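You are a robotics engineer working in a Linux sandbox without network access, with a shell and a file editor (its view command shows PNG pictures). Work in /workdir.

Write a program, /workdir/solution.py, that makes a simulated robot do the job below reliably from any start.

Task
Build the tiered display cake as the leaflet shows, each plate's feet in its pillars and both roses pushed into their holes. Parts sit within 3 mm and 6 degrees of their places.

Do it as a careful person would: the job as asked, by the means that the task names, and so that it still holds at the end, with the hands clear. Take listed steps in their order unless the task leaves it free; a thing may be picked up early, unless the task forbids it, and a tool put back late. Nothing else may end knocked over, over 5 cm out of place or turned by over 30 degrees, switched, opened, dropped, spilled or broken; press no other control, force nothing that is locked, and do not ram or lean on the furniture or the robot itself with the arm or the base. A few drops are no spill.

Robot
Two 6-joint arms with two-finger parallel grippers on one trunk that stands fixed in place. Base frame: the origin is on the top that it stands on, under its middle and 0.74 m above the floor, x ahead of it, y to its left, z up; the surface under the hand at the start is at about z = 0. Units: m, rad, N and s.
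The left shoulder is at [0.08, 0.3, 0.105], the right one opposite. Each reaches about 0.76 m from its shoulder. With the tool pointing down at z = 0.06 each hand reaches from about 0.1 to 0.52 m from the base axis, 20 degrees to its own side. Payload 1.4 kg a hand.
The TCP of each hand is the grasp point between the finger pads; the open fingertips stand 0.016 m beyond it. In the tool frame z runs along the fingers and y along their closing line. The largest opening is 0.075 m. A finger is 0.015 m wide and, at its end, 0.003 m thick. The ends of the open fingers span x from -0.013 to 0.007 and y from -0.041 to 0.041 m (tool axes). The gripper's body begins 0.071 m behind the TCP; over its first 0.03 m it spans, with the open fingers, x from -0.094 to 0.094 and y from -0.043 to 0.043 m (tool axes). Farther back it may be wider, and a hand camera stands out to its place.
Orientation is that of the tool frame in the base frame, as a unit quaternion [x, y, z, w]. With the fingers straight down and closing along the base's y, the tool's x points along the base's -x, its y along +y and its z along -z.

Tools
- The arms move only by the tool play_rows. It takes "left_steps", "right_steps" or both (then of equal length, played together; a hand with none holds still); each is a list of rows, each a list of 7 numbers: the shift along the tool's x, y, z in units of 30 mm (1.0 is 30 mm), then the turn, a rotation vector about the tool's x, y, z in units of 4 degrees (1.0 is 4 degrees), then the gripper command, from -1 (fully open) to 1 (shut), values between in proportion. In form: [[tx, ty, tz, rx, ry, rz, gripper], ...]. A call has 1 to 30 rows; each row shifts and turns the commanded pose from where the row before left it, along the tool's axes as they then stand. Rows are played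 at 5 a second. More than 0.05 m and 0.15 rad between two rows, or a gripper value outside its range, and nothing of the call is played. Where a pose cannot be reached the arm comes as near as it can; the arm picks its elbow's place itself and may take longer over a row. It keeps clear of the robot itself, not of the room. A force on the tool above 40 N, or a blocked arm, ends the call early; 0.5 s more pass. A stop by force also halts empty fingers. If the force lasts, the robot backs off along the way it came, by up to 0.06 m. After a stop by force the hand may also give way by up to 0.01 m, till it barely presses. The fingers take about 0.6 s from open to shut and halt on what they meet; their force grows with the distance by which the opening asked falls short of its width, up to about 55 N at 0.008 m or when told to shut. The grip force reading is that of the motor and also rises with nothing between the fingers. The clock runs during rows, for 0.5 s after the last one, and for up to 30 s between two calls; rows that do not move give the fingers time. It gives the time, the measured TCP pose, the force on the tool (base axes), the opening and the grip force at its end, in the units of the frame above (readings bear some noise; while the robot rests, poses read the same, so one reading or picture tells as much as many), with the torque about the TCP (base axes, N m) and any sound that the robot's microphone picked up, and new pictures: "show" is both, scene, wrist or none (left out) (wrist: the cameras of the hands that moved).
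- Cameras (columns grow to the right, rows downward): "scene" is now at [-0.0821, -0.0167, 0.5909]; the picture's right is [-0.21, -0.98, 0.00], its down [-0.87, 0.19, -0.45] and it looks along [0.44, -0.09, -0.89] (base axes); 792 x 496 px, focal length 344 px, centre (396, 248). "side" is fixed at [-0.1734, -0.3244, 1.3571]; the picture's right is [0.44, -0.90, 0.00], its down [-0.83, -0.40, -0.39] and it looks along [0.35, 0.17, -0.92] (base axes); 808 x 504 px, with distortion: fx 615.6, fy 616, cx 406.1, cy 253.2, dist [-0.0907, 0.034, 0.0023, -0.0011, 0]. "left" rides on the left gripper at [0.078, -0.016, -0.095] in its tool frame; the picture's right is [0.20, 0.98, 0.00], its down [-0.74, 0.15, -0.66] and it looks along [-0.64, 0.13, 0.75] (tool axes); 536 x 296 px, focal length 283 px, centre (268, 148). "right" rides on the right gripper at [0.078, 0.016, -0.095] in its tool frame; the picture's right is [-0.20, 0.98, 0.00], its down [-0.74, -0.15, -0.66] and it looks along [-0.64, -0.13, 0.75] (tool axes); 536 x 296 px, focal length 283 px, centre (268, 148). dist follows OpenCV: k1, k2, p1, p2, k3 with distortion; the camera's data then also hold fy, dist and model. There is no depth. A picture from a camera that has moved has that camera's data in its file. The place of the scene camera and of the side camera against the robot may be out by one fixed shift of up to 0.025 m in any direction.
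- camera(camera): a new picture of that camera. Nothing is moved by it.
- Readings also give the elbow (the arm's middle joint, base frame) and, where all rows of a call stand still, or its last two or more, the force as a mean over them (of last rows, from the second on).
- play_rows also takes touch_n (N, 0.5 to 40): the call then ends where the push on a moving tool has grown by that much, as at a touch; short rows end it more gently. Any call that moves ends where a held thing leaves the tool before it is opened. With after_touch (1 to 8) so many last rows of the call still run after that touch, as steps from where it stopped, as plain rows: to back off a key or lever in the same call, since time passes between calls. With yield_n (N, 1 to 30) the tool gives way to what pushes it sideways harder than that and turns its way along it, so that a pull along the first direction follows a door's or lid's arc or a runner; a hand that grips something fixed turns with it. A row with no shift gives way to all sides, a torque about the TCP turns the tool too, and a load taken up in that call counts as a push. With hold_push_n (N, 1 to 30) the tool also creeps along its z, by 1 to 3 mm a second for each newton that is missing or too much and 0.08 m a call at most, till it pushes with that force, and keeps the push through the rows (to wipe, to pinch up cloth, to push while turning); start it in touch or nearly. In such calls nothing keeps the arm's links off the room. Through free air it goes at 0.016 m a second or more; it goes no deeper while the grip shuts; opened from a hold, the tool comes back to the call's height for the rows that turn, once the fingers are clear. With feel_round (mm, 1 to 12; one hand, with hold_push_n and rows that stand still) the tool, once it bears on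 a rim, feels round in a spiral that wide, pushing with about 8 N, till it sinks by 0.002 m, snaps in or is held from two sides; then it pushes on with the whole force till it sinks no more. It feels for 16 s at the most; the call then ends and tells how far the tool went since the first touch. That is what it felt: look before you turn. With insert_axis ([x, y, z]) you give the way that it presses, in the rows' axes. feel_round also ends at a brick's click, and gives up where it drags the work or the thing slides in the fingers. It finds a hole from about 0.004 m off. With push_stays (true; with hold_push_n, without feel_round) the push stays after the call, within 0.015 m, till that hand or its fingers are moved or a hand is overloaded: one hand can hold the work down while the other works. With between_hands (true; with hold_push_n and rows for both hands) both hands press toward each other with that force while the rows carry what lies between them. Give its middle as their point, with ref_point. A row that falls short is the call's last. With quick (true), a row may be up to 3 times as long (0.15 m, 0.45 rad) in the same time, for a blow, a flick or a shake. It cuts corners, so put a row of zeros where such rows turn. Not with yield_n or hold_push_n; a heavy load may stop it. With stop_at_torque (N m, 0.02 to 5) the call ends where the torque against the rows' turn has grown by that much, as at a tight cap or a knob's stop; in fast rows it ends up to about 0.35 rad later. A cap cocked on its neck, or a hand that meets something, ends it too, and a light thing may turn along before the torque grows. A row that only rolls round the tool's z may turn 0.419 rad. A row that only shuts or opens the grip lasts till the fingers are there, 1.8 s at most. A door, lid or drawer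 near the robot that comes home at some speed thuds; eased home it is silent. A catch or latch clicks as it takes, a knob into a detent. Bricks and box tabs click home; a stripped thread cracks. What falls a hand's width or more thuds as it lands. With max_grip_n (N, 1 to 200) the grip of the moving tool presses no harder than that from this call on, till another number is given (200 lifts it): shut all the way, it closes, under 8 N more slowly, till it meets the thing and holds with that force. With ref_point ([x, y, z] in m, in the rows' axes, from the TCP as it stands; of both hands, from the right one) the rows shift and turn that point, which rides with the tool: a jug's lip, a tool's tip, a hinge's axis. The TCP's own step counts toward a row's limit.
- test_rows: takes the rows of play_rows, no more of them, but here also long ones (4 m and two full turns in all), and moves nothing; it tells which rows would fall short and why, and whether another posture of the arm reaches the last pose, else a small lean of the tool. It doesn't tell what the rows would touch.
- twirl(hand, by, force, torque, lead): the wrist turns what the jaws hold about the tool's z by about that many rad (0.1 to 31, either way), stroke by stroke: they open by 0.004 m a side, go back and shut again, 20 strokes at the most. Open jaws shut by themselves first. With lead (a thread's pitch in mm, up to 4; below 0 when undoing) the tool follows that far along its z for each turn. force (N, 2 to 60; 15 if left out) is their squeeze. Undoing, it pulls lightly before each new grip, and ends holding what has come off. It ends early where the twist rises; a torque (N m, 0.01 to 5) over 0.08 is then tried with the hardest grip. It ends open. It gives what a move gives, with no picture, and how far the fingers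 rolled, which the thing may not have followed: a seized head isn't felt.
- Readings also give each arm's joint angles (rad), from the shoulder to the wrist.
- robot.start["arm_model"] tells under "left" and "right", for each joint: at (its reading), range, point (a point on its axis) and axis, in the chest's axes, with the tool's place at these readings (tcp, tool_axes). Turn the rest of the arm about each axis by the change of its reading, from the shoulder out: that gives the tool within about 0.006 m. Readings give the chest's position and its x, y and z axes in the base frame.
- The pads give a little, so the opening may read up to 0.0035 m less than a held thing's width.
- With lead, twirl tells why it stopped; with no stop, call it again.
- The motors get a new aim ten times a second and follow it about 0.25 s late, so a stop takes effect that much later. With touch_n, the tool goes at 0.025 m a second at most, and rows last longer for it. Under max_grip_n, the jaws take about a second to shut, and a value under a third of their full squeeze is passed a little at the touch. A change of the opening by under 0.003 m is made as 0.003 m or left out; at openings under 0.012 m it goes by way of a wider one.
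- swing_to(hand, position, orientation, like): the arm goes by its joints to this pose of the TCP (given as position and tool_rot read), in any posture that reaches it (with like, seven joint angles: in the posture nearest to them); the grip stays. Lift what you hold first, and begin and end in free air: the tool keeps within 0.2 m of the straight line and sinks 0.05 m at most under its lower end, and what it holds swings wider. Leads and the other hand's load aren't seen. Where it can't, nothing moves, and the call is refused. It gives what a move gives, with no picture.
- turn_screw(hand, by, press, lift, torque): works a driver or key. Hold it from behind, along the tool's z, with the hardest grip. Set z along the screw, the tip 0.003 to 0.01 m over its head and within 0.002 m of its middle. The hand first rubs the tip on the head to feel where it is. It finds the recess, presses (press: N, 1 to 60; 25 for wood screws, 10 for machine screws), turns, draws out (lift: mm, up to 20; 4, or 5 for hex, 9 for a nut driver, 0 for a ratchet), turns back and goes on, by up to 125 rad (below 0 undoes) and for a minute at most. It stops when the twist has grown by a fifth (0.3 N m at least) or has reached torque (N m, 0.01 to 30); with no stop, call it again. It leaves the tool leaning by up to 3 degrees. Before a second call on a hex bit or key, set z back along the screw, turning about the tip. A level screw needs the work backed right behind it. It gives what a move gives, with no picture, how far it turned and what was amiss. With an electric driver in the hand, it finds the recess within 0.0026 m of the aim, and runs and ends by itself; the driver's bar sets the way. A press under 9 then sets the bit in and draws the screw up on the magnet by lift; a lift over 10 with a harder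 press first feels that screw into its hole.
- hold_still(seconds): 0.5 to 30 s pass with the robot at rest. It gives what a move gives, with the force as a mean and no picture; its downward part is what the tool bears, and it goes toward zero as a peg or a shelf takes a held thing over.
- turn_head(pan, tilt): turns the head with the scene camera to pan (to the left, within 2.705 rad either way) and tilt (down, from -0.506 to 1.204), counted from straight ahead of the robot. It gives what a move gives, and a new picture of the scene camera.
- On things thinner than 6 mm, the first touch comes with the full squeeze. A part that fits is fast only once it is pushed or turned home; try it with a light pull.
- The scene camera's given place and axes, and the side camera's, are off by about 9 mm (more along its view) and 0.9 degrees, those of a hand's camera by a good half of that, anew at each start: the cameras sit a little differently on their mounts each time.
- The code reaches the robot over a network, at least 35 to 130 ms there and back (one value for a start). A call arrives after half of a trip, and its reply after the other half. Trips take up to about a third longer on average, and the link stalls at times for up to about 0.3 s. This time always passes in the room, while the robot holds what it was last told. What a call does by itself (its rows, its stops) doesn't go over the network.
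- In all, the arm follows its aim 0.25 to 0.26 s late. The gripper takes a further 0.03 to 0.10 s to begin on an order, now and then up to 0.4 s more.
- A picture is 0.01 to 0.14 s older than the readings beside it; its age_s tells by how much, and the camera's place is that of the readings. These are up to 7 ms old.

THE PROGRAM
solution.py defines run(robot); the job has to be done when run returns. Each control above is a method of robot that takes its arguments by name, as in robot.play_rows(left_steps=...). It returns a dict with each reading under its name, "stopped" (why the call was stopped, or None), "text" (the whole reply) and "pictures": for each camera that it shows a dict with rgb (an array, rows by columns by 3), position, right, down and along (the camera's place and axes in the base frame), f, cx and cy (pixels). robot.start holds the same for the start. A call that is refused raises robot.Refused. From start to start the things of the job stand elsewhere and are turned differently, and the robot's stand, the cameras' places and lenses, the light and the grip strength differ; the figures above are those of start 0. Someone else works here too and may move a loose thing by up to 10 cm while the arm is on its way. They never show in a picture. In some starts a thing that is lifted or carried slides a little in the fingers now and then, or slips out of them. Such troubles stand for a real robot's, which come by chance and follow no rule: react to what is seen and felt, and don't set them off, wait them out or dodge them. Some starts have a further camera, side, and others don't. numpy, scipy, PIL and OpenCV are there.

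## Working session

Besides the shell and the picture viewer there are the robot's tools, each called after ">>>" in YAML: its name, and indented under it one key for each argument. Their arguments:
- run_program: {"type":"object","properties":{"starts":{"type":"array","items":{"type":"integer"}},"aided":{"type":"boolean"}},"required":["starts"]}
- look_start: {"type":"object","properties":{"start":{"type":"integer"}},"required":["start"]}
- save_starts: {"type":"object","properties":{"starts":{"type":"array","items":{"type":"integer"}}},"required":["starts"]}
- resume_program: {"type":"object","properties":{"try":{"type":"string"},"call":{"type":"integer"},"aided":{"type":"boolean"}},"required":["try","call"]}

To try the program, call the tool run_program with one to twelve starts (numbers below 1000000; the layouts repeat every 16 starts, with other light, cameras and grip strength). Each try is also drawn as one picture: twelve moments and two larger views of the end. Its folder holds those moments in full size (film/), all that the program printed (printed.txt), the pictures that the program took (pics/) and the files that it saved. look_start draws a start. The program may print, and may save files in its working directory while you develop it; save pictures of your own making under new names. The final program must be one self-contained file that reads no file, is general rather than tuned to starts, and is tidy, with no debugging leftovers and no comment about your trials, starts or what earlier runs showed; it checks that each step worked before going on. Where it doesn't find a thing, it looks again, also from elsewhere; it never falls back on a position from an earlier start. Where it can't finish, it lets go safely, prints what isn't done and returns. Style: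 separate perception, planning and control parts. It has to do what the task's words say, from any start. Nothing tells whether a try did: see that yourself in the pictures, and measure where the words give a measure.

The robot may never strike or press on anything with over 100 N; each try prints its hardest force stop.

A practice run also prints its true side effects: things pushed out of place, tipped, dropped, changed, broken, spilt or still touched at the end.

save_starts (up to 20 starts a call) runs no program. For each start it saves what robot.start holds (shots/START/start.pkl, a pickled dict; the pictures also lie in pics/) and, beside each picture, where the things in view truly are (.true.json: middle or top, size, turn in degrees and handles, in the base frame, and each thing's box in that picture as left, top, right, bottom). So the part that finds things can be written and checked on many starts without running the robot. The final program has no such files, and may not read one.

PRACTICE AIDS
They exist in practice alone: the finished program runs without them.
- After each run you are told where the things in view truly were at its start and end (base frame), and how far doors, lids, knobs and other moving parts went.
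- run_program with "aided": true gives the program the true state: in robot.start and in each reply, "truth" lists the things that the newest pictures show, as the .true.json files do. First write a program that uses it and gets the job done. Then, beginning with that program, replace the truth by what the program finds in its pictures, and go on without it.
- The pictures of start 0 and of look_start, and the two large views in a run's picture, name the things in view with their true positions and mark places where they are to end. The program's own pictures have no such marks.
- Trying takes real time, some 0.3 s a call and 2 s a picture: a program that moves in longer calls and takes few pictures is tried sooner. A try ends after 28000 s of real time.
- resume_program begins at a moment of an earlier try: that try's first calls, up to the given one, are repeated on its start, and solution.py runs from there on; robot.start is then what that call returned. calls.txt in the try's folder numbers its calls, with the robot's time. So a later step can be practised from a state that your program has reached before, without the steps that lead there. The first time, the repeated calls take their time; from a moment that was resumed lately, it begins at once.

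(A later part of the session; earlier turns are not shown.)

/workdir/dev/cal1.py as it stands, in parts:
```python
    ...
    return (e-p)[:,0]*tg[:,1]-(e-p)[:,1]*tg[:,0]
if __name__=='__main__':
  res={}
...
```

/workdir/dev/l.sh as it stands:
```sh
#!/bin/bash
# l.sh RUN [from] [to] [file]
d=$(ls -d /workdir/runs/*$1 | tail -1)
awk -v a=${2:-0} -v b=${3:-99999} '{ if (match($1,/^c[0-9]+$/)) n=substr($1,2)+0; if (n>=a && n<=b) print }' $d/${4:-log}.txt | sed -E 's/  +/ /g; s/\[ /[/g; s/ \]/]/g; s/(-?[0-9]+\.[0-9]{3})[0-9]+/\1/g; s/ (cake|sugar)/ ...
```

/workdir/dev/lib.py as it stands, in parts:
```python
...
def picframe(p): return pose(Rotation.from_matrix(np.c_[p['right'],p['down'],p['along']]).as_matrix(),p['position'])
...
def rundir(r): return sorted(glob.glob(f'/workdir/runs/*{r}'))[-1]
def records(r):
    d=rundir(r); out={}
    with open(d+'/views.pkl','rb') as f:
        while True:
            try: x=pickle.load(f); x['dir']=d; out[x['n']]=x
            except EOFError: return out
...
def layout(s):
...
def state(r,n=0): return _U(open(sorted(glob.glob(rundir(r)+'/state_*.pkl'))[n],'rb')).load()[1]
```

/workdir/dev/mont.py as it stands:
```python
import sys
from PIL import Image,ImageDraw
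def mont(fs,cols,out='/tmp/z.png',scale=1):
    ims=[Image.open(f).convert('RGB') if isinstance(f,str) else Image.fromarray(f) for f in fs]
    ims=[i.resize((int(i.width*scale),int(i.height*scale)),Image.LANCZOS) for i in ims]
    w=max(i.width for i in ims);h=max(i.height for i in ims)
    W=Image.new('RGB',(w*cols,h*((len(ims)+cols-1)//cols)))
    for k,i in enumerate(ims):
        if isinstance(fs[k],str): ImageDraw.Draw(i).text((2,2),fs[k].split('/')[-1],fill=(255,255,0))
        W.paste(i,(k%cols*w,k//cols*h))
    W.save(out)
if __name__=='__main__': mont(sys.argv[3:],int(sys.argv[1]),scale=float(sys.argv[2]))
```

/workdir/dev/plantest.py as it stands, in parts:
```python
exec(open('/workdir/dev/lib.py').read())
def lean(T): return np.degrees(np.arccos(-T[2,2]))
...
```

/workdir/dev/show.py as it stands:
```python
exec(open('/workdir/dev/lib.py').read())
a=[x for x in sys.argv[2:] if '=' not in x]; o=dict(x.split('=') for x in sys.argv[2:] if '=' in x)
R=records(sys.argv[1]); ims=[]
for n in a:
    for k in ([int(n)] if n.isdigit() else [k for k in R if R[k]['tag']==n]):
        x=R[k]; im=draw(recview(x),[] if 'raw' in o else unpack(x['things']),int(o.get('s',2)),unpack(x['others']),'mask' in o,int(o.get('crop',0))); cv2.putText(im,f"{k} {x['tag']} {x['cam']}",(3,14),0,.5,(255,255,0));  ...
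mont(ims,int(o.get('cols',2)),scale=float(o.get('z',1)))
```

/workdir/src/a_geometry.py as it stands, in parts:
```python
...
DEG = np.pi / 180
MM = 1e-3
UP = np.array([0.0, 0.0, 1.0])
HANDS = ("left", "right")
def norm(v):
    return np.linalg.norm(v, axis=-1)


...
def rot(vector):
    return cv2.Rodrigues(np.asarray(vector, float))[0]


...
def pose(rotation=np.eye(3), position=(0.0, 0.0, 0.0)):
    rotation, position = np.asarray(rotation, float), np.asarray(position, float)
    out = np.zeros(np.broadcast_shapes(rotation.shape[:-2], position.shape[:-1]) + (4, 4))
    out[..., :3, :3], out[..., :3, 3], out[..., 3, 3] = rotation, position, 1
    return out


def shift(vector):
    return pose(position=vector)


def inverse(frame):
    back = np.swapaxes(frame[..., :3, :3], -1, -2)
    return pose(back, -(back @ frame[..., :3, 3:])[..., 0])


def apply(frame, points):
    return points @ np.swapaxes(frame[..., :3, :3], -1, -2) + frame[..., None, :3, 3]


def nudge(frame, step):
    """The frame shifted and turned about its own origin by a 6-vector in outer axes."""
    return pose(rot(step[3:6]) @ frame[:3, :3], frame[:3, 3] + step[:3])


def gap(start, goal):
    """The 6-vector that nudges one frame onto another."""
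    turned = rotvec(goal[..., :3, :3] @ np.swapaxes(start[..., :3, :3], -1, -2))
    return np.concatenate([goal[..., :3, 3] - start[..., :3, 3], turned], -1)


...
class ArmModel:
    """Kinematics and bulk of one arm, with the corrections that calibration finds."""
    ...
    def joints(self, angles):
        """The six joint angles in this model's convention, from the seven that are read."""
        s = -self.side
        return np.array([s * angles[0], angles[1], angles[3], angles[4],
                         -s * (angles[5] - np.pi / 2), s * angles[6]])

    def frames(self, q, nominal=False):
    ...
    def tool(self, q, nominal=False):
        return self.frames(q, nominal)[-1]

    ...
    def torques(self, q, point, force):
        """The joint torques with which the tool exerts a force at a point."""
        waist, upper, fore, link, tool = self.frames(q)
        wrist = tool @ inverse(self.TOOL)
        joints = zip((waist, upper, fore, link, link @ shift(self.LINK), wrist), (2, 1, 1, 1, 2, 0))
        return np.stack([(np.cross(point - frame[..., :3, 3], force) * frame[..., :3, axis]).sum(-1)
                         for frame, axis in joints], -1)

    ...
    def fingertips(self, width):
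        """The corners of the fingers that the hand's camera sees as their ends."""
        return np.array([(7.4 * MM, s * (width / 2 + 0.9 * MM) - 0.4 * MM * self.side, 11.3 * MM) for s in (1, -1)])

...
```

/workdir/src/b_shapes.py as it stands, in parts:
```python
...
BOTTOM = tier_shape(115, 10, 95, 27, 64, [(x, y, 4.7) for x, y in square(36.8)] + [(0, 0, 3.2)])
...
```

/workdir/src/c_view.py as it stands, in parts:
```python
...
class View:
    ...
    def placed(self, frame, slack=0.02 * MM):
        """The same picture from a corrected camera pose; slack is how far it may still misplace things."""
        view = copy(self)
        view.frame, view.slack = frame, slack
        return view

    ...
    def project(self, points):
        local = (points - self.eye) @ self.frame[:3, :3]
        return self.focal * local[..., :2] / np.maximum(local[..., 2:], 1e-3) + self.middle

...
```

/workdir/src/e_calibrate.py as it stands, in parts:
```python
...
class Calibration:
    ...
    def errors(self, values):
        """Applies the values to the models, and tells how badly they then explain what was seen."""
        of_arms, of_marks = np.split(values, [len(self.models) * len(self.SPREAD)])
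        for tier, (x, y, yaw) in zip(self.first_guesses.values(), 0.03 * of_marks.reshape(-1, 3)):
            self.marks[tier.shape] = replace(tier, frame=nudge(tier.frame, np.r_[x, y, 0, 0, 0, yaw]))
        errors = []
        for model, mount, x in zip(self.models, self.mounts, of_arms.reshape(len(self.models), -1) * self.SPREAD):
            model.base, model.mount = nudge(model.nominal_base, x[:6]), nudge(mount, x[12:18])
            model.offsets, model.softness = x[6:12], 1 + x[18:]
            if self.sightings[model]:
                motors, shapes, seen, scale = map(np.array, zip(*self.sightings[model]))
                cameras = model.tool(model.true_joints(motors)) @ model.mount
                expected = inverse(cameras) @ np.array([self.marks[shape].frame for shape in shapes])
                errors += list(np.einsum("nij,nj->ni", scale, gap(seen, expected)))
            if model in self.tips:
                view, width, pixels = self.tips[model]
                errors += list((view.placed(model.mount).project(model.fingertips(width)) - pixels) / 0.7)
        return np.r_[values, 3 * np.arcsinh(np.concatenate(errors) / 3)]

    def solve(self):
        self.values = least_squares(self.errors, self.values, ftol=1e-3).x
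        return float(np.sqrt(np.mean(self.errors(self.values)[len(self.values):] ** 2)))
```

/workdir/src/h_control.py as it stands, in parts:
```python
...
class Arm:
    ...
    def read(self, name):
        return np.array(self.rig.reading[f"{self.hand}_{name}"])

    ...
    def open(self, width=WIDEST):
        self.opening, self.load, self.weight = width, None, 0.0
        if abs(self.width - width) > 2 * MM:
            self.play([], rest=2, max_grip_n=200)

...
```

```bash
cd /workdir && cat > dev/cal4.py <<'E'
exec(open('/workdir/dev/lib.py').read())
np.set_printoptions(precision=2)
D=[]
for s in (0,3,11):
    b=state(f'019_start{s}'); c=b.calibration; H=pickle.load(open(rundir(f'019_start{s}')+'/H.pkl','rb')); T=layout(s)[0][BOTTOM].frame
    for h,m,mount in zip(HANDS,c.models,c.mounts):
        _,_,seen,sc=map(np.array,zip(*c.sightings[m])); D.append(dict(s=s,h=h,m=m,mount=mount,seen=seen,sc=sc,T=T,mo=np.array([x[1] for x in H if x[0]==h]),hd=np.array([x[2] for x in H if x[0]==h]),tips=c.tips[m]))
def weight(m,mo,x):
    M=[((0,0,.132),1.4,2),((.12,0,.055),1.0,3),((.05,0,.05),.45,4),((-.03,0,-.11),1.1,6)]
    M=[(np.array(c)+(x[4:7]*.02 if j==6 else 0),ms*(1+.3*d),j) for (c,ms,j),d in zip(M,x)]
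    return sum(m.torques(mo,apply(f,np.array([c]))[...,0,:],-9.8*ms*UP)*(np.arange(6)<j) for f,(c,ms,j) in zip(m.frames(mo)[1:],M))
P=dict(base=np.r_[[8*MM]*3,[DEG]*3],off=DEG*np.array([1,2,2,3,2,2]),mount=np.r_[[5*MM]*3,[.6*DEG]*3],soft=np.repeat([.001,.004],3),play=np.full(6,.005),fric=np.full(6,.003),gain=np.full(6,.02),quad=np.full(6,.01),mass=np.ones(7),len=np.full(6,2*MM),f=np.array([.01]),sin=np.full(12,.01),sin2=np.full(12,.005))
def fitm(d,names):
    m=ArmModel(d['h']); sp=np.concatenate([P[n] for n in names]); cut=np.cumsum([len(P[n]) for n in names])[:-1]
    def un(v): return {n:0*P[n] for n in P}|dict(zip(names,np.split(v*sp,cut)))
    def err(v,raw=False):
        x=un(v); m.base=nudge(m.nominal_base,x['base']); mount=nudge(d['mount'],x['mount']); mo=d['mo']; w=weight(m,mo,x['mass'])
        m.UPPER=ArmModel.UPPER+[0,x['len'][0],x['len'][1]]; m.FORE=ArmModel.FORE+[x['len'][2],0,0]; m.LINK=ArmModel.LINK+[x['len'][3],0,x['len'][4]]; m.SHOULDER=ArmModel.SHOULDER+[x['len'][5],0,0]
        q=mo+x['off']+w*(np.repeat([.0008,.004],3)+x['soft'])+(.0025+x['play'])*np.tanh(w/[1e3,.3,.3,.05,.05,.05])-d['hd']*(x['fric']+[.002,0,0,0,0,0])+x['gain']*(mo-mo.mean(0))+x['quad']*(mo-mo.mean(0))**2
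        q=q+x['sin'][:6]*np.sin(mo)+x['sin'][6:]*np.cos(mo)+x['sin2'][:6]*np.sin(2*mo)+x['sin2'][6:]*np.cos(2*mo)
        seen=d['seen'].copy(); seen[:,2,3]*=1+x['f'][0]
        g=gap(seen,inverse(m.tool(q)@mount)@d['T']); e=np.einsum('nij,nj->ni',d['sc'],g)
        if raw: return e,g,w
        vv,wd,px=d['tips']; return np.r_[v,3*np.arcsinh(e.ravel()/3),((vv.placed(mount).project(m.fingertips(wd))-px)/.7).ravel()]
    v=least_squares(err,0*sp,ftol=1e-4).x; return un(v),*err(v,True)
if __name__=='__main__':
  B=['base','off','mount']
  for ex in ([],['soft'],['play'],['fric'],['gain'],['mass'],['len'],['f'],['sin'],['sin2'],['soft','play'],['soft','play','mass'],['soft','play','fric'],['soft','play','gain'],['soft','play','fric','mass','gain','quad','len','f']):
    print(ex,np.array([np.sqrt((fitm(d,B+ex)[1]**2).mean()) for d in D]))
  for d in D:
    x=fitm(d,B+ex)[0]; print(d['s'],d['h'],*[f'{k} {x[k]*(1 if k=="mass" else 1e3)}' for k in ['base','off']+ex],sep='\n   ')
E
time python3 dev/cal4.py
```

```text
[] [0.67 5.49 0.82 1.18 0.75 0.79]
['soft'] [0.64 5.35 0.76 1.1  0.72 0.77]
['play'] [0.59 5.41 0.77 1.11 0.66 0.77]
['fric'] [0.63 5.45 0.76 1.15 0.72 0.76]
['gain'] [0.62 5.45 0.75 1.05 0.71 0.74]
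['mass'] [0.57 5.41 0.68 1.03 0.64 0.69]
['len'] [1.96 5.38 4.95 1.14 0.8  0.87]
['f'] [0.67 5.48 0.82 1.17 0.75 0.79]
['sin'] [0.61 5.38 0.72 1.03 0.7  0.69]
['sin2'] [0.63 5.3  0.72 1.05 0.71 0.7 ]
['soft', 'play'] [0.57 5.32 0.69 1.06 0.63 0.75]
['soft', 'play', 'mass'] [0.55 5.19 0.66 0.91 0.61 0.6 ]
['soft', 'play', 'fric'] [0.55 5.32 0.67 1.03 0.6  0.72]
['soft', 'play', 'gain'] [0.54 5.39 0.65 1.   0.62 0.7 ]
['soft', 'play', 'fric', 'mass', 'gain', 'quad', 'len', 'f'] [0.86 5.3  1.39 0.9  0.6  0.58]
0
   left
   base [ -8.34  -0.47  -1.58   4.47 -13.47   0.61]
   off [  0.59  -6.92  -3.07 -45.88   1.12 -38.55]
   soft [ 0.1   0.07  0.06 -0.26  0.25  0.36]
   play [-0.48  0.35  0.37 -0.45 -1.08 -0.48]
   fric [ 0.23  0.27 -0.16  0.18 -0.05 -0.13]
   mass [-0.1   0.09  0.09  0.05 -0.1  -0.08 -0.1 ]
   gain [ 7.2   1.68 -0.99 -1.41  3.97  1.28]
   quad [-0.49  0.83  0.68  0.71  0.74 -1.41]
   len [-0.47 -0.18 -0.38  0.14 -0.14 -0.26]
   f [-3.38]
0
   right
   base [-15.64   1.67   7.26  -6.26 -28.28   3.02]
   off [   3.13  -26.01   49.8  -116.16    7.76  -17.36]
   soft [ 0.04 -0.32  0.09  6.85  2.91 -0.08]
   play [ 0.03  0.88  1.04 -0.88  0.89 -3.04]
   fric [-0.17  0.05  0.25  0.45  0.59  1.58]
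   mass [ 0.16  0.17  0.23  0.32 -0.47 -0.37 -0.04]
   gain [ 1.61  8.64 -2.82  6.53 -3.99  0.96]
   quad [ 7.43 -2.71  5.39  7.11 -9.58 -0.6 ]
   len [-1.07 -3.13 -0.71 -1.38  5.15 -0.08]
   f [-2.8]
3
   left
   base [ -9.02   0.55  -2.91   2.86 -14.48   1.35]
   off [  1.34  -3.76  -3.39 -63.53 -29.5   -7.22]
   soft [ 0.05 -0.06  0.05 -0.23  0.14 -0.24]
   play [ 0.27 -0.26  0.34 -0.14 -0.38 -0.04]
   fric [0.11 0.2  0.08 0.15 0.25 0.12]
   mass [ 0.06  0.05  0.04 -0.09 -0.02 -0.06  0.03]
   gain [ 0.08  1.67 -1.75 -0.15  1.6   1.64]
   quad [ 0.58  0.3   0.34 -0.59 -0.57 -0.89]
   len [-0.4  -0.22 -0.12 -0.01 -0.13 -0.09]
   f [0.42]
3
   right
   base [ 20.72  -2.15  -5.42  -4.77 -17.16  -3.61]
   off [-3.66  3.01  9.35 66.51 33.15 15.77]
   soft [-0.58 -0.41 -0.01  0.36 -6.14 -1.49]
   play [-1.97 -2.81  1.88  2.46  0.97  0.36]
   fric [-0.    0.15 -0.25 -0.1   0.32  0.45]
   mass [-0.31 -0.33  0.46 -0.66 -0.44 -0.18 -0.76]
   gain [ 1.25 12.34 -0.01  2.39 -2.11  1.19]
   quad [  1.35 -18.48  -1.94  -4.13  -0.32   0.16]
   len [ 0.18  0.91 -0.83 -0.76  0.42  0.9 ]
   f [-3.43]
11
   left
   base [ -3.07   0.42  -1.23   1.55 -21.92   0.87]
   off [  0.9    4.67   0.69 -22.86  -7.81  10.76]
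   soft [-0.14 -0.13  0.02  0.27 -0.1  -0.63]
   play [-0.67  0.67  0.59  0.5  -1.52 -2.17]
   fric [ 0.22  0.27 -0.09 -0.04  0.68  0.17]
   mass [-0.13  0.13  0.13 -0.1  -0.39 -0.16 -0.11]
   gain [ 0.81 -1.72 -0.61  0.6   0.9  -0.04]
   quad [-0.22 -2.03 -0.06 -0.11 -0.35 -0.17]
   len [-0.07 -0.3  -0.22  0.25  0.8   0.16]
   f [-1.79]
11
   right
   base [  0.64  -0.41  -1.45   0.43 -23.84  -1.32]
   off [ -1.32   6.3    5.16 -11.82  15.33   1.3 ]
   soft [-0.04 -0.5   0.43  0.72 -0.26  0.94]
   play [ 1.22 -1.58  1.14  0.16  0.18 -2.05]
   fric [-0.24  0.14  0.01 -0.07  0.31  0.32]
   mass [-0.28 -0.09  0.24  0.49 -0.4  -0.28  0.06]
   gain [-2.35  3.95 -6.11 -2.99  0.53  0.05]
   quad [ -3.43 -10.42   1.69  -3.88   0.97  -0.02]
   len [ 0.07  0.25  0.8  -0.22  0.77  0.17]
   f [-3.03]
real	0m35.873s
user	0m52.655s
sys	0m0.072s
```

```bash
cd /workdir && cat > /tmp/a.py <<'E'
__name__='x'; exec(open('/workdir/dev/cal4.py').read().replace("exec(open('/workdir/dev/lib.py').read())","__name__='__main__'; exec(open('/workdir/dev/lib.py').read()); __name__='x'"))
np.set_printoptions(precision=1)
d=D[1]; x,e,g,w=fitm(d,['base','off','mount']); print(x['base']*1e3,x['off']*1e3,x['mount']*1e3)
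R=records('019_start0'); ks=[k for k in R if R[k]['cam']=='right']
H=[x for x in pickle.load(open(rundir('019_start0')+'/H.pkl','rb')) if x[0]=='right']
for i in np.argsort(d['mo'][:,1]): print(ks[i],np.degrees(d['mo'][i]).round(0),g[i]*([1e3]*3+[57.3]*3),w[i,1:4],'%.1f'%np.degrees(np.abs(d['m'].joints(H[i][3])-d['mo'][i]).max()),'%.2f'%R[ks[i]]['things'][0][3])
E
python3 /tmp/a.py
```

```text
[-18.3  -0.5   7.   -9.4 -18.3   4.2] [   4.    -3.8   26.9 -119.5    3.3  -18. ] [ 5.3 -0.1  3.2 -8.3  4.8  5.4]
70 [ 21. -77. 143.  63.  14.  94.] [ 1.4 -5.7  4.9  0.9 -0.8  0.3] [-3.   5.2  1.4] 0.1 0.78
40 [ 38. -57. 131.  72. -15. -85.] [-1.9 -0.7  5.4 -1.   0.3 -0.3] [-1.8  5.3  1.1] 0.1 0.81
55 [ 25. -53. 127.  70.  12.  68.] [ 2.1 -0.8 -2.8  0.  -0.2  1.3] [-1.4  5.4  1.1] 0.1 0.80
41 [  55.  -49.  140.   56.  -30. -105.] [-2.5 -0.9  0.1 -0.2 -0.1 -0.5] [-0.4  5.9  1. ] 0.1 0.81
56 [  5. -46. 137.  56.  29.  84.] [ 1.5  1.2 -1.1 -0.3  0.2  0.7] [-0.2  5.9  1. ] 0.1 0.85
72 [-45. -45. 140.  84.  64. 104.] [ 1.9 -6.5  7.1 -0.5 -0.6 -0.5] [-0.8  5.3  0.3] 0.2 0.78
71 [-28. -44. 132.  84.  55.  60.] [-21.5 -18.4  -3.4   1.8  -3.8  -0.1] [-0.8  5.2  0.4] 0.3 0.80
39 [ 23. -37. 115.  80.   0. -71.] [ 1.7  1.1  0.2 -0.3 -0.2  0.3] [0.2 5.3 0.8] 0.1 0.82
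42 [  65.  -34.  131.   65.  -39. -107.] [-1.9 -1.7  1.1 -0.1  0.2 -0.6] [1.  5.7 0.7] 0.2 0.85
53 [ 41. -33. 111.  81.  -2.  54.] [ 0.  -2.3 -1.9  0.3 -0.   0.2] [0.5 5.2 0.7] 0.2 0.82
54 [ 26. -33. 123.  63.   7.  89.] [-0.4  0.3 -0.8 -0.1 -0.2  0.2] [1.1 5.8 0.9] 0.1 0.84
43 [  78.  -33.  120.   84.  -48. -104.] [-2.3 -4.7  4.4 -0.4  0.5 -0.9] [0.7 5.3 0.4] 0.1 0.83
50 [  56.  -30.  111.   82.  -31. -104.] [ 1.  -1.1  0.7 -0.2  0.4 -0.1] [1.  5.3 0.7] 0.1 0.83
57 [-15. -30. 134.  61.  49. 103.] [ 0.8  0.4  0.5 -0.   0.3 -0.1] [1.4 5.7 0.6] 0.1 0.86
51 [ 51. -29. 121.  70. -25. -75.] [ 0.1  0.5 -0.9  0.1  0.  -0.1] [1.5 5.6 0.6] 0.1 0.87
63 [  4. -27. 108.  81.  30.  83.] [-1.4  0.4 -0.7 -0.2  0.2  0.3] [1.3 5.2 0.7] 0.1 0.81
44 [ 72. -26. 127.  72. -45. -62.] [-2.  -1.4  2.3  0.   0.5 -0.7] [1.7 5.4 0.3] 0.1 0.84
62 [ 10. -26. 119.  70.  24.  56.] [-0.1  0.3 -0.2  0.  -0.1  0.1] [1.8 5.5 0.6] 0.0 0.86
58 [-21. -25. 117.  81.  49. 107.] [ 1.   1.1  0.3  0.1  0.1 -0.1] [1.7 5.4 0.4] 0.1 0.82
68 [ 16. -25. 116.  73.  17.  13.] [ 0.3 -0.1 -0.3 -0.1 -0.3  0.2] [1.8 5.4 0.5] 0.2 0.81
61 [ -9. -24. 125.  70.  44.  46.] [-0.2 -0.3  0.2 -0.1 -0.   0.1] [1.9 5.4 0.3] 0.0 0.85
52 [ 38. -19. 109.  77.  -6.   7.] [-0.4  0.2 -0.3 -0.3 -0.3 -0.1] [2.6 5.3 0.4] 0.1 0.79
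38 [ 18. -16. 108.  78.  12. -51.] [ 0.2 -0.4  0.1 -0.3 -0.1  0.1] [3.  5.3 0.4] 0.1 0.81
37 [  8. -15. 109.  75.  24. -18.] [-0.4 -0.1  0.1 -0.3 -0.1  0.1] [3.1 5.4 0.4] 0.1 0.82
69 [ 53. -15. 109.  75. -22. 102.] [-0.8  0.1 -0.4 -0.1 -0.3 -0.1] [3.4 5.5 0.6] 0.1 0.83
46 [ 60. -14. 110.  81. -32. -43.] [ 0.5 -0.2 -1.1  0.3  0.1 -0.4] [3.2 5.2 0.2] 0.1 0.86
47 [ 41. -13. 103.  83. -13. -55.] [ 0.6 -0.3 -0.7  0.1 -0.1  0. ] [3.3 5.2 0.3] 0.1 0.87
45 [ 71. -12. 116.  81. -45. -72.] [-1.7  0.6  0.4  0.   0.1 -0.1] [3.5 5.2 0.1] 0.1 0.86
49 [  57.  -10.  106.   82.  -32. -103.] [ 1.   0.6 -0.5  0.   0.2  0.1] [3.8 5.3 0.3] 0.1 0.79
64 [  7. -10. 104.  79.  25. 110.] [-0.4  0.5 -0.2 -0.3 -0.  -0.1] [3.8 5.5 0.5] 0.1 0.83
66 [ 22. -10. 100.  82.  11.  39.] [-0.7  0.6  0.2 -0.3 -0.3  0.6] [3.7 5.2 0.3] 0.1 0.84
65 [ 22.  -9. 100.  80.  10. 101.] [-0.7  0.1 -0.3 -0.2 -0.1 -0. ] [3.9 5.4 0.5] 0.1 0.81
48 [ 41.  -8.  98.  85. -15. -97.] [ 0.7  1.9  0.7 -0.1  0.2 -0.2] [4.  5.3 0.4] 0.1 0.87
60 [-10.  -8. 113.  80.  45.  55.] [0.6 0.3 0.5 0.  0.2 0.2] [3.8 5.1 0. ] 0.1 0.88
67 [  7.  -6. 100.  84.  26.  54.] [-0.3 -0.1 -0.1 -0.3 -0.1  0.2] [4.1 5.2 0.2] 0.1 0.79
59 [-11.  -6. 112.  79.  45. 103.] [ 0.7 -0.1 -0.   0.1 -0.1  0. ] [4.2 5.3 0.2] 0.1 0.83
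```

```bash
cd /workdir && cat >> /tmp/a.py <<'E'
print()
dd=rundir('019_start0'); calls=[int(l.split()[0]) for l in open(dd+'/calls.txt') if 'camera' in l]
files=sorted([f for f in glob.glob(dd+'/pics/*.json') if '/000_' not in f and 'true' not in f],key=lambda f:int(f.split('/')[-1].split('_')[0]))
for i,k in enumerate(ks):
  if k in(70,40,55,72,71,43,44,39,59,42,53):
    j=json.load(open(files[calls.index(R[k]['call'])])); j=j.get('camera',j) if isinstance(j.get('camera'),dict) else j
    print(k,gap(d['m'].tool(d['mo'][i],True)@d['mount'],picframe(j))*([1e3]*3+[57.3]*3))
E
python3 /tmp/a.py | tail -12; dev/l.sh 019_start0 142 152 trace; dev/l.sh 019_start0 84 92 trace
```

```text
39 [-0.1  0.  -0.1  0.1  0.1  0.1]
40 [-0.2 -0.1  0.3 -0.   0.1  0.1]
42 [-0.  -0.2 -0.   0.   0.1  0.1]
43 [-0.3  0.  -0.1 -0.   0.1  0. ]
44 [ 0.1  0.1 -0.1 -0.   0.1 -0. ]
53 [ 0.5 -0.2  0.3 -0.1  0.1  0. ]
55 [-0.   0.1  0.1 -0.   0.1 -0.1]
59 [ 0.  -0.3 -0.1 -0.1  0.1 -0. ]
70 [-0.  -0.   0.  -0.1  0.   0. ]
71 [-0.7  0.1  0.1  0.  -0.   0.4]
72 [-0.1 -0.3 -0.1 -0.   0.2 -0. ]
c142 right travel [230.4 -187.1 169.6] lead [2.3 .1 3. . -1.1 .6] q [17. -25. 117. 67. 17. 12.] [. -.1 -.5 -.2 -.1 -.6] F [.3 -1.7 .7] w .074
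c144 right travel [237.7 -90.2 167.] lead [1.7 1. 5.7 1. -.8 -.4] q [53. -15. 110. 69. -21. 101.] [-.1 -.5 -.6 -.1 -.2 .3] F [-.2 -2.1 -1.1] w .074
c146 right travel [164.4 -164.3 196.4] lead [1.2 .5 3.2 .2 -.5 .2] q [22. -77. 144. 57. 14. 93.] [-.8 .4 -.3 -.5 .8 -.6] F [-1.1 -.2 .5] w .074
c148 right travel [207.8 -199.2 226.6] lead [1.6 -2.5 3.6 . -1.2 .3] q [-28. -45. 133. 77. 55. 59.] [-1.2 .9 -.8 .7 1. -2.3] F [.3 3.4 2.2] w .074
c150 right travel [246. -248.7 225.1] lead [1.2 -2.4 3. .3 -.5 -.3] q [-44. -46. 141. 78. 64. 103.] [-.7 .6 -.5 .3 .6 -.7] F [.1 -2.3 2.2] w .074
c84 right travel [242.3 -263.8 202.6] lead [.2 -1.1 2.9 -.4 -.7 .3] q [23. -37. 115. 75. 1. -72.] [.1 -.3 -.3 .1 -.5 -.4] F [.2 -.6 -.4] w .074
c86 right travel [230.6 -266.3 201.5] lead [2.4 .8 3.9 -. -.8 .2] q [38. -57. 131. 67. -14. -86.] [-.1 .2 -.4 -.6 -.2 -.6] F [.4 -1.4 .5] w .074
c88 right travel [261.9 -207.7 191.6] lead [2.5 1.5 3.5 -. -.6 .3] q [55. -51. 141. 52. -29. -105.] [-.5 .2 -.3 -.8 .1 -1.1] F [-.5 .8 -1.3] w .074
c90 right travel [266. -170.7 201.5] lead [.6 2. 6.8 .4 -.7 .4] q [66. -34. 133. 59. -40. -109.] [.2 -.1 -1. .2 -.3 -.5] F [. -.8 -1.2] w .074
c92 right travel [237.3 -166.4 253.1] lead [.3 .6 6.8 1.2 -.9 .3] q [79. -33. 122. 78. -48. -105.] [.1 -.6 -.7 -.3 -.6 -.4] F [. .3 -1.2] w .074
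```

```bash
cd /workdir && cat > dev/cal5.py <<'E'
src=open('/workdir/dev/cal4.py').read(); exec(src[:src.index('def fitm')])
P.update(pre=np.full(3,15*MM),prerot=np.full(3,DEG),baset=np.full(3,8*MM),baser=np.full(3,DEG),ori=np.full(3,DEG),toolt=np.full(3,10*MM),toolr=np.full(3,2*DEG),k=np.full(6,.5))
def fitm(d,names):
    m=ArmModel(d['h']); sp=np.concatenate([P[n] for n in names]); cut=np.cumsum([len(P[n]) for n in names])[:-1]; read=m.tool(d['mo'],True)
    def un(v): return {n:0*P[n] for n in P}|dict(zip(names,np.split(v*sp,cut)))
    def err(v,raw=False):
        x=un(v); m.base=nudge(m.nominal_base,np.r_[x['baset'],x['baser']]); mount=nudge(d['mount'],x['mount'])
        r=nudge(m.nominal_base,np.r_[x['pre'],x['prerot']])@inverse(m.nominal_base)@read@pose(rot(x['toolr']),x['toolt']); r[:,:3,:3]=rot(x['ori'])@r[:,:3,:3]
        mo=m.solve(r,True); w=weight(m,mo,x['mass'])
        dq=x['off']+w*(np.repeat([.0008,.004],3)+x['soft'])+(.0025+x['play'])*np.tanh(w/[1e3,.3,.3,.05,.05,.05])-d['hd']*(x['fric']+[.002,0,0,0,0,0])+x['gain']*(mo-mo.mean(0))
        T=m.tool(mo+dq)
        if 'k' in names: T[:,:3,3]=m.tool(mo+dq*(1-x['k']))[:,:3,3]
        g=gap(d['seen'],inverse(T@mount)@d['T']); e=np.einsum('nij,nj->ni',d['sc'],g)
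        if raw: return e,g,w
        vv,wd,px=d['tips']; return np.r_[v,3*np.arcsinh(e.ravel()/3),((vv.placed(mount).project(m.fingertips(wd))-px)/.7).ravel()]
    v=least_squares(err,0*sp,ftol=1e-5).x; return un(v),*err(v,True)
for ex in sys.argv[1:]:
    ex=ex.split(','); F=[fitm(d,['mount']+[e for e in ex if e!='v']) for d in D]
    print(ex,np.array([np.sqrt((f[1]**2).mean()) for f in F]))
    if 'v' in ex:
        for f in F: print(*[f'{k} {(f[0][k]*1e3).round(1)}' for k in ex[:-1]+['mount']])
E
python3 dev/cal5.py off,baset,baser off,pre off,pre,prerot off,pre,baser off,pre,ori off,toolt,baser off,k,baser off,k,baser,baset off,pre,baset,baser,v
```

```text
['off', 'baset', 'baser'] [0.67 5.49 0.82 1.18 0.75 0.79]
['off', 'pre'] [1.27 7.91 1.28 1.84 1.38 1.61]
['off', 'pre', 'prerot'] [0.64 8.59 0.76 0.99 0.75 0.78]
['off', 'pre', 'baser'] [0.65 5.67 0.78 1.   0.75 0.79]
['off', 'pre', 'ori'] [1.05 8.44 1.1  1.18 1.05 1.05]
['off', 'toolt', 'baser'] [1.7  6.24 2.3  3.34 0.93 0.84]
['off', 'k', 'baser'] [1.26 5.69 1.75 4.24 0.82 0.78]
['off', 'k', 'baser', 'baset'] [0.59 5.49 0.78 1.14 0.72 0.75]
['off', 'pre', 'baset', 'baser', 'v'] [0.65 5.52 0.77 0.97 0.75 0.74]
off [  1.9  11.5  -2.6 -49.2   0.4 -42.6] pre [-13.6  -0.8  -1.4] baset [3.1 1.  0.6] baser [ -4.7 -24.    1.9] mount [ 0.8 -0.3 -4.1 -1.2  3.7 -3.9]
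off [   2.5   -2.5   23.8 -115.9    0.8  -21.2] pre [-5.2  1.6 -4.3] baset [-13.2  -1.2  10.7] baser [ -6.9 -18.7   3.3] mount [ 5.4 -0.   3.2 -7.6  5.   5. ]
off [  6.   10.5  -2.7 -72.  -28.5  -9.1] pre [-20.   -2.5  -2.6] baset [4.8 3.5 2.6] baser [ -5.5 -21.6   5.6] mount [-1.1  2.1  2.6  3.9  3.   4.6]
off [-4.1  7.3 -3.  81.4 32.1 17.3] pre [12.3 -0.6 -5.9] baset [ 8.4 -1.3 -0.6] baser [ -3.9 -23.3  -4. ] mount [ 4.7  0.8 -8.2  7.2 -1.2  0.8]
off [  1.1   9.1  -1.1 -21.1  -8.   11.9] pre [-1.9  3.7 -0.7] baset [-1.  -4.  -1.2] baser [ -1.5 -23.6   1.3] mount [ 2.  -3.3 -7.3 -0.  -4.2  3.8]
off [-1.6  7.5  1.  -6.7 15.7  4.1] pre [  3.7 -12.4   0.3] baset [-2.8 11.9 -2.2] baser [ -1.4 -23.9  -1.1] mount [ 7.  -1.2 -4.   7.4 -5.6  2.6]
```

```bash
cd /workdir && cat > /tmp/a.py <<'E'
import sys; sys.argv=sys.argv[:1]; exec(open('/workdir/dev/cal5.py').read())
np.set_printoptions(precision=1)
for d in (D[1],D[3]):
  m=d['m']; W=(m.tool(d['mo'],True)@inverse(m.TOOL))[:,:3,3]-m.nominal_base[:3,3]; r=norm(W[:,:2])
  F=[fitm(d,['mount']+ex.split(',')) for ex in('off,baset,baser','off,pre,baser','off,pre,prerot')]
  for f in F: print(*[f'{k} {(f[0][k]*1e3).round(1)}' for k in ('off','pre','baset','baser','prerot')])
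  for i in np.argsort(r)[:13]: print('%.3f'%r[i],np.degrees(d['mo'][i]).round(0),*[f[2][i,:3]*1e3 for f in F])
E
python3 /tmp/a.py; python3 dev/show.py 019_start0 70 71 72 43 s=1 cols=2
```

```text
off [   4.    -3.8   27.3 -119.9    3.4  -18. ] pre [0. 0. 0.] baset [-18.3  -0.5   7.1] baser [ -9.4 -18.3   4.2] prerot [0. 0. 0.]
off [  12.3   -0.5   22.6 -110.1    3.8   -4.6] pre [-14.1  -4.3   5.5] baset [0. 0. 0.] baser [-13.8 -30.1  13.4] prerot [0. 0. 0.]
off [  3.4   1.9   6.9 -93.9  -3.2 -25.6] pre [-15.8   1.4   0.6] baset [0. 0. 0.] baser [0. 0. 0.] prerot [ -2.  -25.3   3.4]
0.020 [ 21. -77. 143.  63.  14.  94.] [ 1.4 -5.7  4.9] [ 4.5 -0.3  7.5] [34.7  9.  18.5]
0.058 [ 38. -57. 131.  72. -15. -85.] [-1.9 -0.7  5.4] [-3.5 -2.7  3.5] [-8.2 -5.4  2.5]
0.072 [ 25. -53. 127.  70.  12.  68.] [ 2.  -0.8 -2.8] [ 2.8  0.5 -2.5] [ 3.5  2.4 -0.4]
0.084 [-45. -45. 140.  84.  64. 104.] [ 1.9 -6.5  7.1] [  0.3 -10.3   4.1] [  1.2 -12.6   2.2]
0.090 [-28. -44. 132.  84.  55.  60.] [-21.5 -18.4  -3.4] [-18.7 -20.9  -5.1] [-17.4 -20.9  -5.4]
0.106 [  55.  -49.  140.   56.  -30. -105.] [-2.5 -0.9  0.1] [-3.  -1.9 -1.5] [-4.2 -2.  -1.1]
0.117 [  5. -46. 137.  56.  29.  84.] [ 1.5  1.2 -1.1] [ 1.2  1.3 -1.7] [ 1.4  1.6 -1.5]
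0.118 [ 23. -37. 115.  80.   0. -71.] [1.7 1.1 0.2] [2.3 0.4 0.3] [ 0.3 -0.1  0.1]
0.128 [ 41. -33. 111.  81.  -2.  54.] [ 0.  -2.3 -1.9] [ 0.3 -1.4 -1.1] [ 0.9 -0.9 -0.3]
0.129 [  78.  -33.  120.   84.  -48. -104.] [-2.3 -4.7  4.3] [-3.5 -6.   2.9] [-4.9 -5.8  3.3]
0.140 [  56.  -30.  111.   82.  -31. -104.] [ 1.1 -1.1  0.7] [ 0.5 -1.9  0. ] [-1.3 -2.5  0.1]
0.146 [  65.  -34.  131.   65.  -39. -107.] [-1.9 -1.7  1.1] [-2.3 -2.   0.1] [-2.6 -1.9  0.6]
0.154 [ 26. -33. 123.  63.   7.  89.] [-0.4  0.3 -0.8] [-0.6  0.7 -0.9] [-0.   0.5 -0.6]
off [-3.   1.9  2.9 74.  33.  19.9] pre [0. 0. 0.] baset [20.4 -2.3 -5.5] baser [ -5.4 -16.4  -2.8] prerot [0. 0. 0.]
off [-5.  11.3 -6.7 85.8 31.1 15. ] pre [20.8 -1.5 -7. ] baset [0. 0. 0.] baser [ -2.5 -27.8  -5.1] prerot [0. 0. 0.]
off [-5.1  8.1 -2.9 82.4 32.  16.4] pre [20.9 -1.7 -5.9] baset [0. 0. 0.] baser [0. 0. 0.] prerot [ -3.2 -25.4  -5.1]
0.068 [ 52. -55. 127.  64. -20. 101.] [ 0.2 -1.4 -4.2] [ 1.3  1.1 -2.1] [ 0.9  0.7 -2.6]
0.085 [  8. -59. 141.  48.  12. 100.] [ 2.1  0.4 -0.4] [ 1.3  1.  -0.1] [ 1.5  1.  -0.1]
0.101 [  29.  -43.  116.   72.  -16. -100.] [0.7 0.9 1.4] [0.3 0.2 0.5] [0.3 0.5 0.7]
0.101 [-31. -44. 125.  73.  45.  91.] [-1.2  0.2  0.3] [-0.2 -1.7 -0.5] [-0.5 -1.2 -0.4]
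0.103 [-16. -44. 122.  69.  35.  94.] [-0.7  1.2  0.2] [-0.3  0.2 -0.3] [-0.4  0.5 -0.2]
0.115 [ -4. -39. 114.  75.  10. -99.] [ 0.4 -1.7  0. ] [-0.3 -1.   0.5] [-0.2 -1.1  0.3]
0.122 [ -1. -38. 115.  69.  23.  97.] [-0.2  0.4  0.3] [-0.2  0.2  0.2] [-0.1  0.2  0.1]
0.122 [-14. -45. 135.  55.  34.  97.] [-0.3  0.3  0.5] [-0.4 -0.1 -0. ] [-0.3 -0.  -0. ]
0.123 [ 64. -42. 137.  61. -45. -77.] [ 0.9  1.3 -0.5] [ 0.6  0.6 -1.7] [ 0.8  0.4 -1.8]
0.133 [ 38. -40. 127.  60. -20. -92.] [-0.6  0.1  0.3] [-0.4 -0.2 -0.1] [-0.4 -0.2 -0.2]
0.134 [ 47. -34. 112.  74. -14.  74.] [ 0.1 -0.7 -1.1] [ 0.1  0.1 -0.4] [ 0.  -0.1 -0.6]
0.134 [-19. -39. 133.  59.  40.  55.] [-0.1 -0.2 -0. ] [-0.  -0.6 -0.2] [-0.  -0.6 -0.2]
0.141 [ 27. -39. 126.  56.  -5. 104.] [ 0.2 -0.1 -0.4] [-0.1  0.3 -0. ] [-0.   0.2 -0.1]
```

View /tmp/z.png

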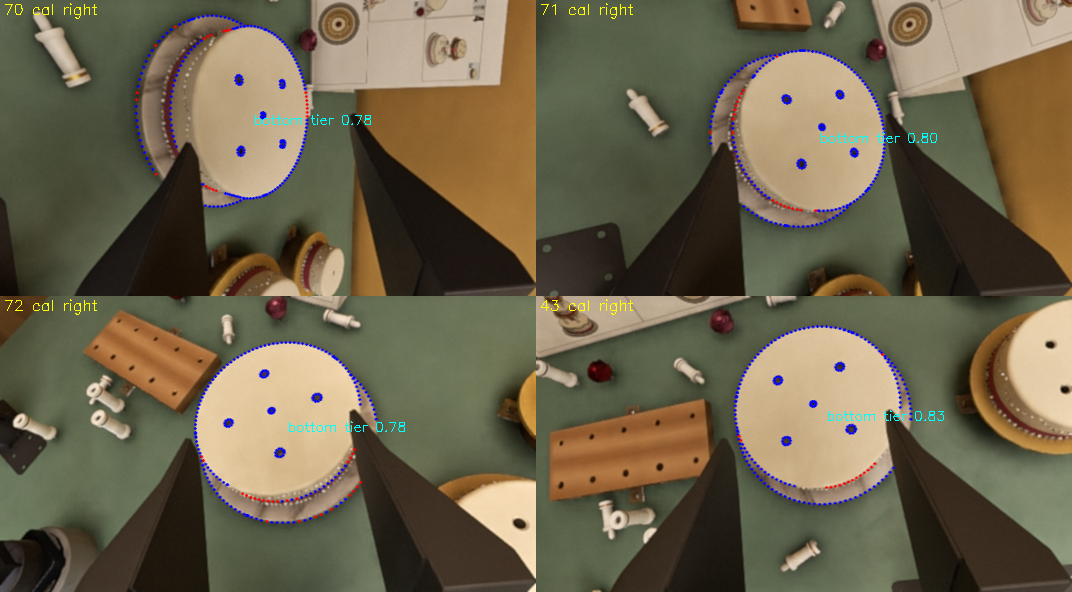

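```bash
cd /workdir && cat > dev/cal6.py <<'E'
src=open('/workdir/dev/cal4.py').read(); exec(src[:src.index('def fitm')])
P.update(c=np.r_[[15*MM]*3,[1.5*DEG]*3],world=np.r_[[1*MM]*3,[.1*DEG]*3])
def fitm(d,var,names):
    m=ArmModel(d['h']); sp=np.concatenate([P[n] for n in names]); cut=np.cumsum([len(P[n]) for n in names])[:-1]; read=m.tool(d['mo'],True)
    def un(v): return {n:0*P[n] for n in P}|dict(zip(names,np.split(v*sp,cut)))
    def err(v,raw=False):
        x=un(v); mount=nudge(d['mount'],x['mount']); T=d['T']@inverse(d['seen'])@inverse(mount); q=m.solve(T); w=weight(m,q,x['mass'])
        dq=x['off']+w*(np.repeat([.0008,.004],3)+x['soft'])+(.0025+x['play'])*np.tanh(w/[1e3,.3,.3,.05,.05,.05])-d['hd']*(x['fric']+[.002,0,0,0,0,0])+x['gain']*(q-q.mean(0))
        h=shift([.39,.3*m.side,.13]); C=nudge(h,x['c'])@inverse(h); Ci=inverse(C)
        if var=='A': r=Ci@m.tool(q-dq)
        if var=='B': r=T@inverse(m.tool(q+dq))@Ci@T
        if var=='E': r=m.tool(q-dq)@inverse(T)@Ci@T
        if var=='F': r=Ci@T@inverse(m.tool(q+dq))@T
        if var in'CD':
            g=gap(T,m.tool(q+1e-4*dq))*1e4; r=pose(Rotation.from_rotvec(-g[:,3:]).as_matrix()@T[:,:3,:3],T[:,:3,3]-g[:,:3]); r=Ci@r if var=='C' else r@inverse(T)@Ci@T
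        if var=='O': r=m.tool(m.solve(Ci@T)-dq)
        g=gap(d['seen'],inverse(T@inverse(r)@read@mount)@d['T']); e=np.einsum('nij,nj->ni',d['sc'],g)
        if raw: return e,g,q
        vv,wd,px=d['tips']; return np.r_[v,3*np.arcsinh(e.ravel()/3),((vv.placed(mount).project(m.fingertips(wd))-px)/.7).ravel()]
    v=least_squares(err,0*sp,ftol=1e-5).x; return un(v),*err(v,True)
for var in 'OABEFCD':
    F=[fitm(d,var,['mount','off','c']) for d in D]
    print(var,np.array([np.sqrt((f[1]**2).mean()) for f in F]),np.sort(norm(F[1][2][:,:3]))[-6:]*1e3)
print(np.degrees(F[1][3][-4:]),np.degrees(D[1]['mo'][-4:]))
E
python3 dev/cal6.py
```

```text
O [0.67 5.4  0.83 1.23 0.74 0.78] [ 3.21  6.06  6.95  9.4   9.65 27.56]
A [0.64 5.36 0.78 1.   0.74 0.77] [ 3.74  6.36  6.94  8.25  9.89 27.12]
B [0.65 5.35 0.8  1.06 0.75 0.77] [ 3.92  6.22  6.48  8.16  9.83 27.12]
E [0.67 5.37 0.79 1.08 0.75 0.78] [ 3.99  6.09  6.31  7.93 10.14 27.19]
F [0.64 5.33 0.76 1.   0.74 0.77] [ 3.43  6.36  6.82  8.5   9.67 27.07]
C [0.64 5.39 0.79 1.   0.74 0.77] [ 3.85  6.36  6.63  8.37  9.81 27.35]
D [0.67 5.42 0.8  1.05 0.75 0.77] [ 4.17  6.13  6.44  7.99  9.88 27.55]
[[ 58.3  -16.01 110.01  72.87 -23.85 106.61]
 [ 35.97 -79.16 143.09  58.46   3.02 100.49]
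 [-28.17 -46.39 131.85  86.27  56.12  55.38]
 [-47.35 -44.65 140.33  85.71  63.96  93.46]] [[ 52.77 -14.75 109.11  74.96 -21.74 102.48]
 [ 21.32 -76.72 142.82  62.99  14.42  94.11]
 [-28.13 -44.   131.65  83.57  55.37  60.24]
 [-44.59 -45.11 139.87  84.15  63.73 103.82]]
```

```bash
cd /workdir && cat > /tmp/a.py <<'E'
s=open('/workdir/dev/cal6.py').read(); exec(s[:s.index("for var in")])
np.set_printoptions(precision=1)
for d in (D[1],D[3]):
  m=d['m']; m=ArmModel(d['h']); W=(m.tool(d['mo'],True)@inverse(m.TOOL))[:,:3,3]-m.nominal_base[:3,3]; r=norm(W[:,:2]); k=r>.16
  d2=d|{n:d[n][k] for n in('seen','sc','mo','hd')}
  x,e,g,q=fitm(d2,'A',['mount','off','c']); print(k.sum(),np.sqrt((e**2).mean()),x['off']*57.3,x['c']*1e3,x['mount']*1e3)
  T=d['T']@inverse(d['seen'])@inverse(nudge(d['mount'],x['mount'])); q=m.solve(T); h=shift([.39,.3*m.side,.13]); C=nudge(h,x['c'])@inverse(h)
  read=m.tool(d['mo'],True); mo=m.solve(C@read)
  for i in list(np.argsort(r)[:12])+list(np.argsort(r)[-3:]): print('%.3f'%r[i],np.degrees(q[i]).round(0),np.degrees(q[i]-mo[i]),gap(read[i],T[i])*([1e3]*3+[57.3]*3), '%.1f %.1f'%(norm(gap(read[i],T[i])[:3])*1e3,norm(gap(read[i],T[i])[3:])*57.3))
  print(np.sort(norm(gap(read,T)[:,:3]))*1e3)
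E
python3 /tmp/a.py
```

```text
21 1.18241344348618 [ 0.   0.3 -0.3 -4.8 -0.2 -1.7] [-18.2   2.7   6.2   0.6 -26.3  -1.1] [ 5.7  0.3  2.7 -5.6  3.3  5.8]
0.020 [ 35. -79. 143.  58.   4. 100.] [-71.6  -8.4   3.9 -26.1  52.  -59.8] [ 0.3  7.5 14.2  1.6 -5.7  1.7] 16.1 6.2
0.058 [ 49. -59. 131.  70. -21. -79.] [-10.9  -0.5   0.9  -9.5   6.4 -12.7] [ 0.5 15.2 10.5  2.6 -4.6  2.2] 18.5 5.7
0.072 [ 36. -57. 127.  67.   4.  75.] [-2.3  0.1 -0.3 -4.6  1.3 -3.1] [-6.   9.3 13.   2.2 -6.1  0.7] 17.1 6.5
0.084 [-47. -45. 141.  85.  64.  95.] [  8.8  -2.8   0.2 -17.4   1.1  15.9] [-3.8 -0.4 -1.3 -4.6 -5.   1.7] 4.1 7.0
0.090 [-28. -47. 132.  86.  56.  56.] [ 6.9 -0.3  0.  -8.1 -0.5  7.4] [-13.1   7.2   0.9  -1.2  -3.2   2.7] 15.0 4.4
0.106 [ 65. -50. 140.  57. -36. -98.] [-1.8 -0.6  0.2 -5.9  1.1 -4.4] [-10.8  14.9  12.4   3.   -3.8   1.7] 22.2 5.2
0.117 [  7. -52. 139.  54.  27.  85.] [-0.5 -0.2 -0.  -4.2 -0.1 -2. ] [-7.6  2.5 10.5 -0.5 -6.9  0.8] 13.2 7.0
0.118 [ 29. -40. 116.  77.  -3. -66.] [-0.8  0.6 -0.1 -4.6  0.4 -2.1] [-1.8 11.   8.5  1.6 -5.3  1.2] 14.0 5.6
0.128 [ 49. -36. 112.  77.  -6.  59.] [-1.   0.6 -0.1 -4.7  0.5 -2.7] [-5.9 15.4  5.4  2.6 -4.5  1.5] 17.4 5.4
0.129 [ 85. -31. 120.  84. -50. -97.] [-3.9 -0.8  0.8 -9.7  0.6 -9.3] [-11.8  20.5  -0.1   2.7  -1.3   2. ] 23.6 3.6
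0.140 [ 64. -30. 110.  82. -34. -97.] [-1.5  0.7 -0.1 -5.7  0.6 -3.9] [-10.2  19.1   6.3   2.6  -3.    1.7] 22.6 4.3
0.146 [  73.  -33.  130.   65.  -43. -100.] [-1.2 -0.1  0.5 -6.1  0.5 -4.2] [-12.6  17.4   5.3   2.8  -2.7   1.8] 22.2 4.2
0.235 [ 25. -13. 103.  75.   9. 102.] [ 0.2  0.8 -0.1 -4.5 -0.6 -1.5] [-3.5  9.8  4.6  1.  -5.5  1.4] 11.4 5.8
0.238 [-12. -11. 116.  75.  45. 101.] [-0.   0.4  0.2 -4.7 -0.6 -1.3] [-7.9 -0.7  1.3 -1.5 -6.4  0.9] 8.0 6.6
0.243 [  9. -11. 104.  78.  25.  55.] [ 0.5  0.3  0.3 -4.9 -0.7 -1.1] [-4.   5.3 -1.   0.  -6.3  1.4] 6.7 6.4
[ 3.8  4.1  5.8  6.6  6.7  7.6  8.   8.2  8.2  8.3  9.2 10.  10.9 11.4 11.7 13.2 14.  14.7 15.  16.1 16.1 17.1 17.4 17.9 18.5 19.5 20.6 21.5 22.  22.2 22.2 22.6 22.9 22.9 23.6 24.5]
20 0.7719357111020649 [-0.2  0.4  0.1  4.7  1.9  0.9] [ 21.4  -3.4   2.9  -3.4 -26.8  -5.6] [ 4.9  0.9 -8.5  8.1 -2.1  0.9]
0.068 [ 42. -55. 130.  64. -12.  93.] [-0.4 -0.5  0.1  5.7  2.2  0.6] [  3.1 -10.2 -19.   -2.2   3.6   0.4] 21.8 4.3
0.085 [  5. -55. 142.  48.  16.  99.] [-0.9 -0.2  0.5  5.3  2.2  0.4] [  5.   -1.7 -17.2   1.    4.3   0.1] 18.0 4.4
0.101 [  24.  -40.  118.   72.  -12. -103.] [-0.3  0.7  0.3  5.2  2.1  0.9] [  3.3  -4.2 -19.2  -0.6   4.8  -0.1] 19.9 4.8
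0.101 [-27. -43. 127.  70.  45.  98.] [ 0.6 -0.   0.5  4.5  1.2  2. ] [ 8.3  7.  -6.6  4.2  3.3 -0.4] 12.7 5.4
0.103 [-14. -42. 123.  68.  35.  98.] [0.5 0.1 0.4 5.  1.  1.7] [  5.2   4.8 -10.1   3.    4.2  -0.5] 12.4 5.2
0.115 [ -4. -36. 115.  75.  11. -97.] [0.4 0.3 0.7 4.8 1.5 1.4] [ -0.1   4.7 -16.7   2.1   4.4  -0.4] 17.4 4.9
0.122 [ -1. -36. 115.  70.  24.  98.] [0.  0.4 0.5 5.  1.3 1.2] [  3.5   1.  -13.1   1.6   4.8  -0.5] 13.6 5.1
0.122 [-13. -41. 136.  54.  34. 100.] [ 0.2 -0.   0.6  4.9  1.1  1.4] [  5.8   3.7 -11.4   2.7   4.3  -0.5] 13.3 5.1
0.123 [ 57. -42. 139.  57. -41. -85.] [0.7 0.3 0.3 6.  1.6 1.9] [  9.  -11.1 -15.5  -3.5   3.1  -0.1] 21.1 4.6
0.133 [ 33. -37. 128.  60. -17. -95.] [-0.4  0.3  0.6  5.   2.1  0.8] [  4.4  -8.3 -18.6  -1.4   4.4  -0.3] 20.8 4.6
0.134 [ 41. -33. 113.  75. -11.  70.] [-0.7  0.5  0.3  5.1  2.3  0.6] [  2.5 -11.7 -14.8  -2.3   4.4  -0.5] 19.0 5.0
0.134 [-18. -36. 134.  58.  41.  58.] [-0.3  0.6  0.5  5.   1.7  0.7] [ 6.   4.7 -6.3  3.5  4.2 -0.4] 9.9 5.4
0.222 [ 38. -12. 106.  75. -16.  45.] [-0.1  0.5  0.7  4.8  2.1  1. ] [  0.4 -10.8  -9.4  -2.    4.3  -0.8] 14.4 4.9
0.230 [ 10.  -9. 101.  76.  12.  86.] [0.1 0.7 0.6 4.8 1.4 1.2] [ 0.9 -1.5 -8.7  0.4  5.  -1. ] 8.9 5.1
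0.236 [-14.  -5. 106.  77.  36.  85.] [-0.   1.   0.2  5.   1.5  0.9] [ 6.4  3.6 -1.7  3.   4.7 -1. ] 7.6 5.6
[ 5.4  5.6  7.6  8.7  8.8  8.9  9.   9.3  9.3  9.9 10.5 11.5 11.7 12.4 12.5 12.7 13.3 13.5 13.6 14.4 15.  15.6 15.7 17.  17.4 18.  18.8 18.9 19.  19.3 19.9 20.8 20.8 21.1 21.8 23.5]
```

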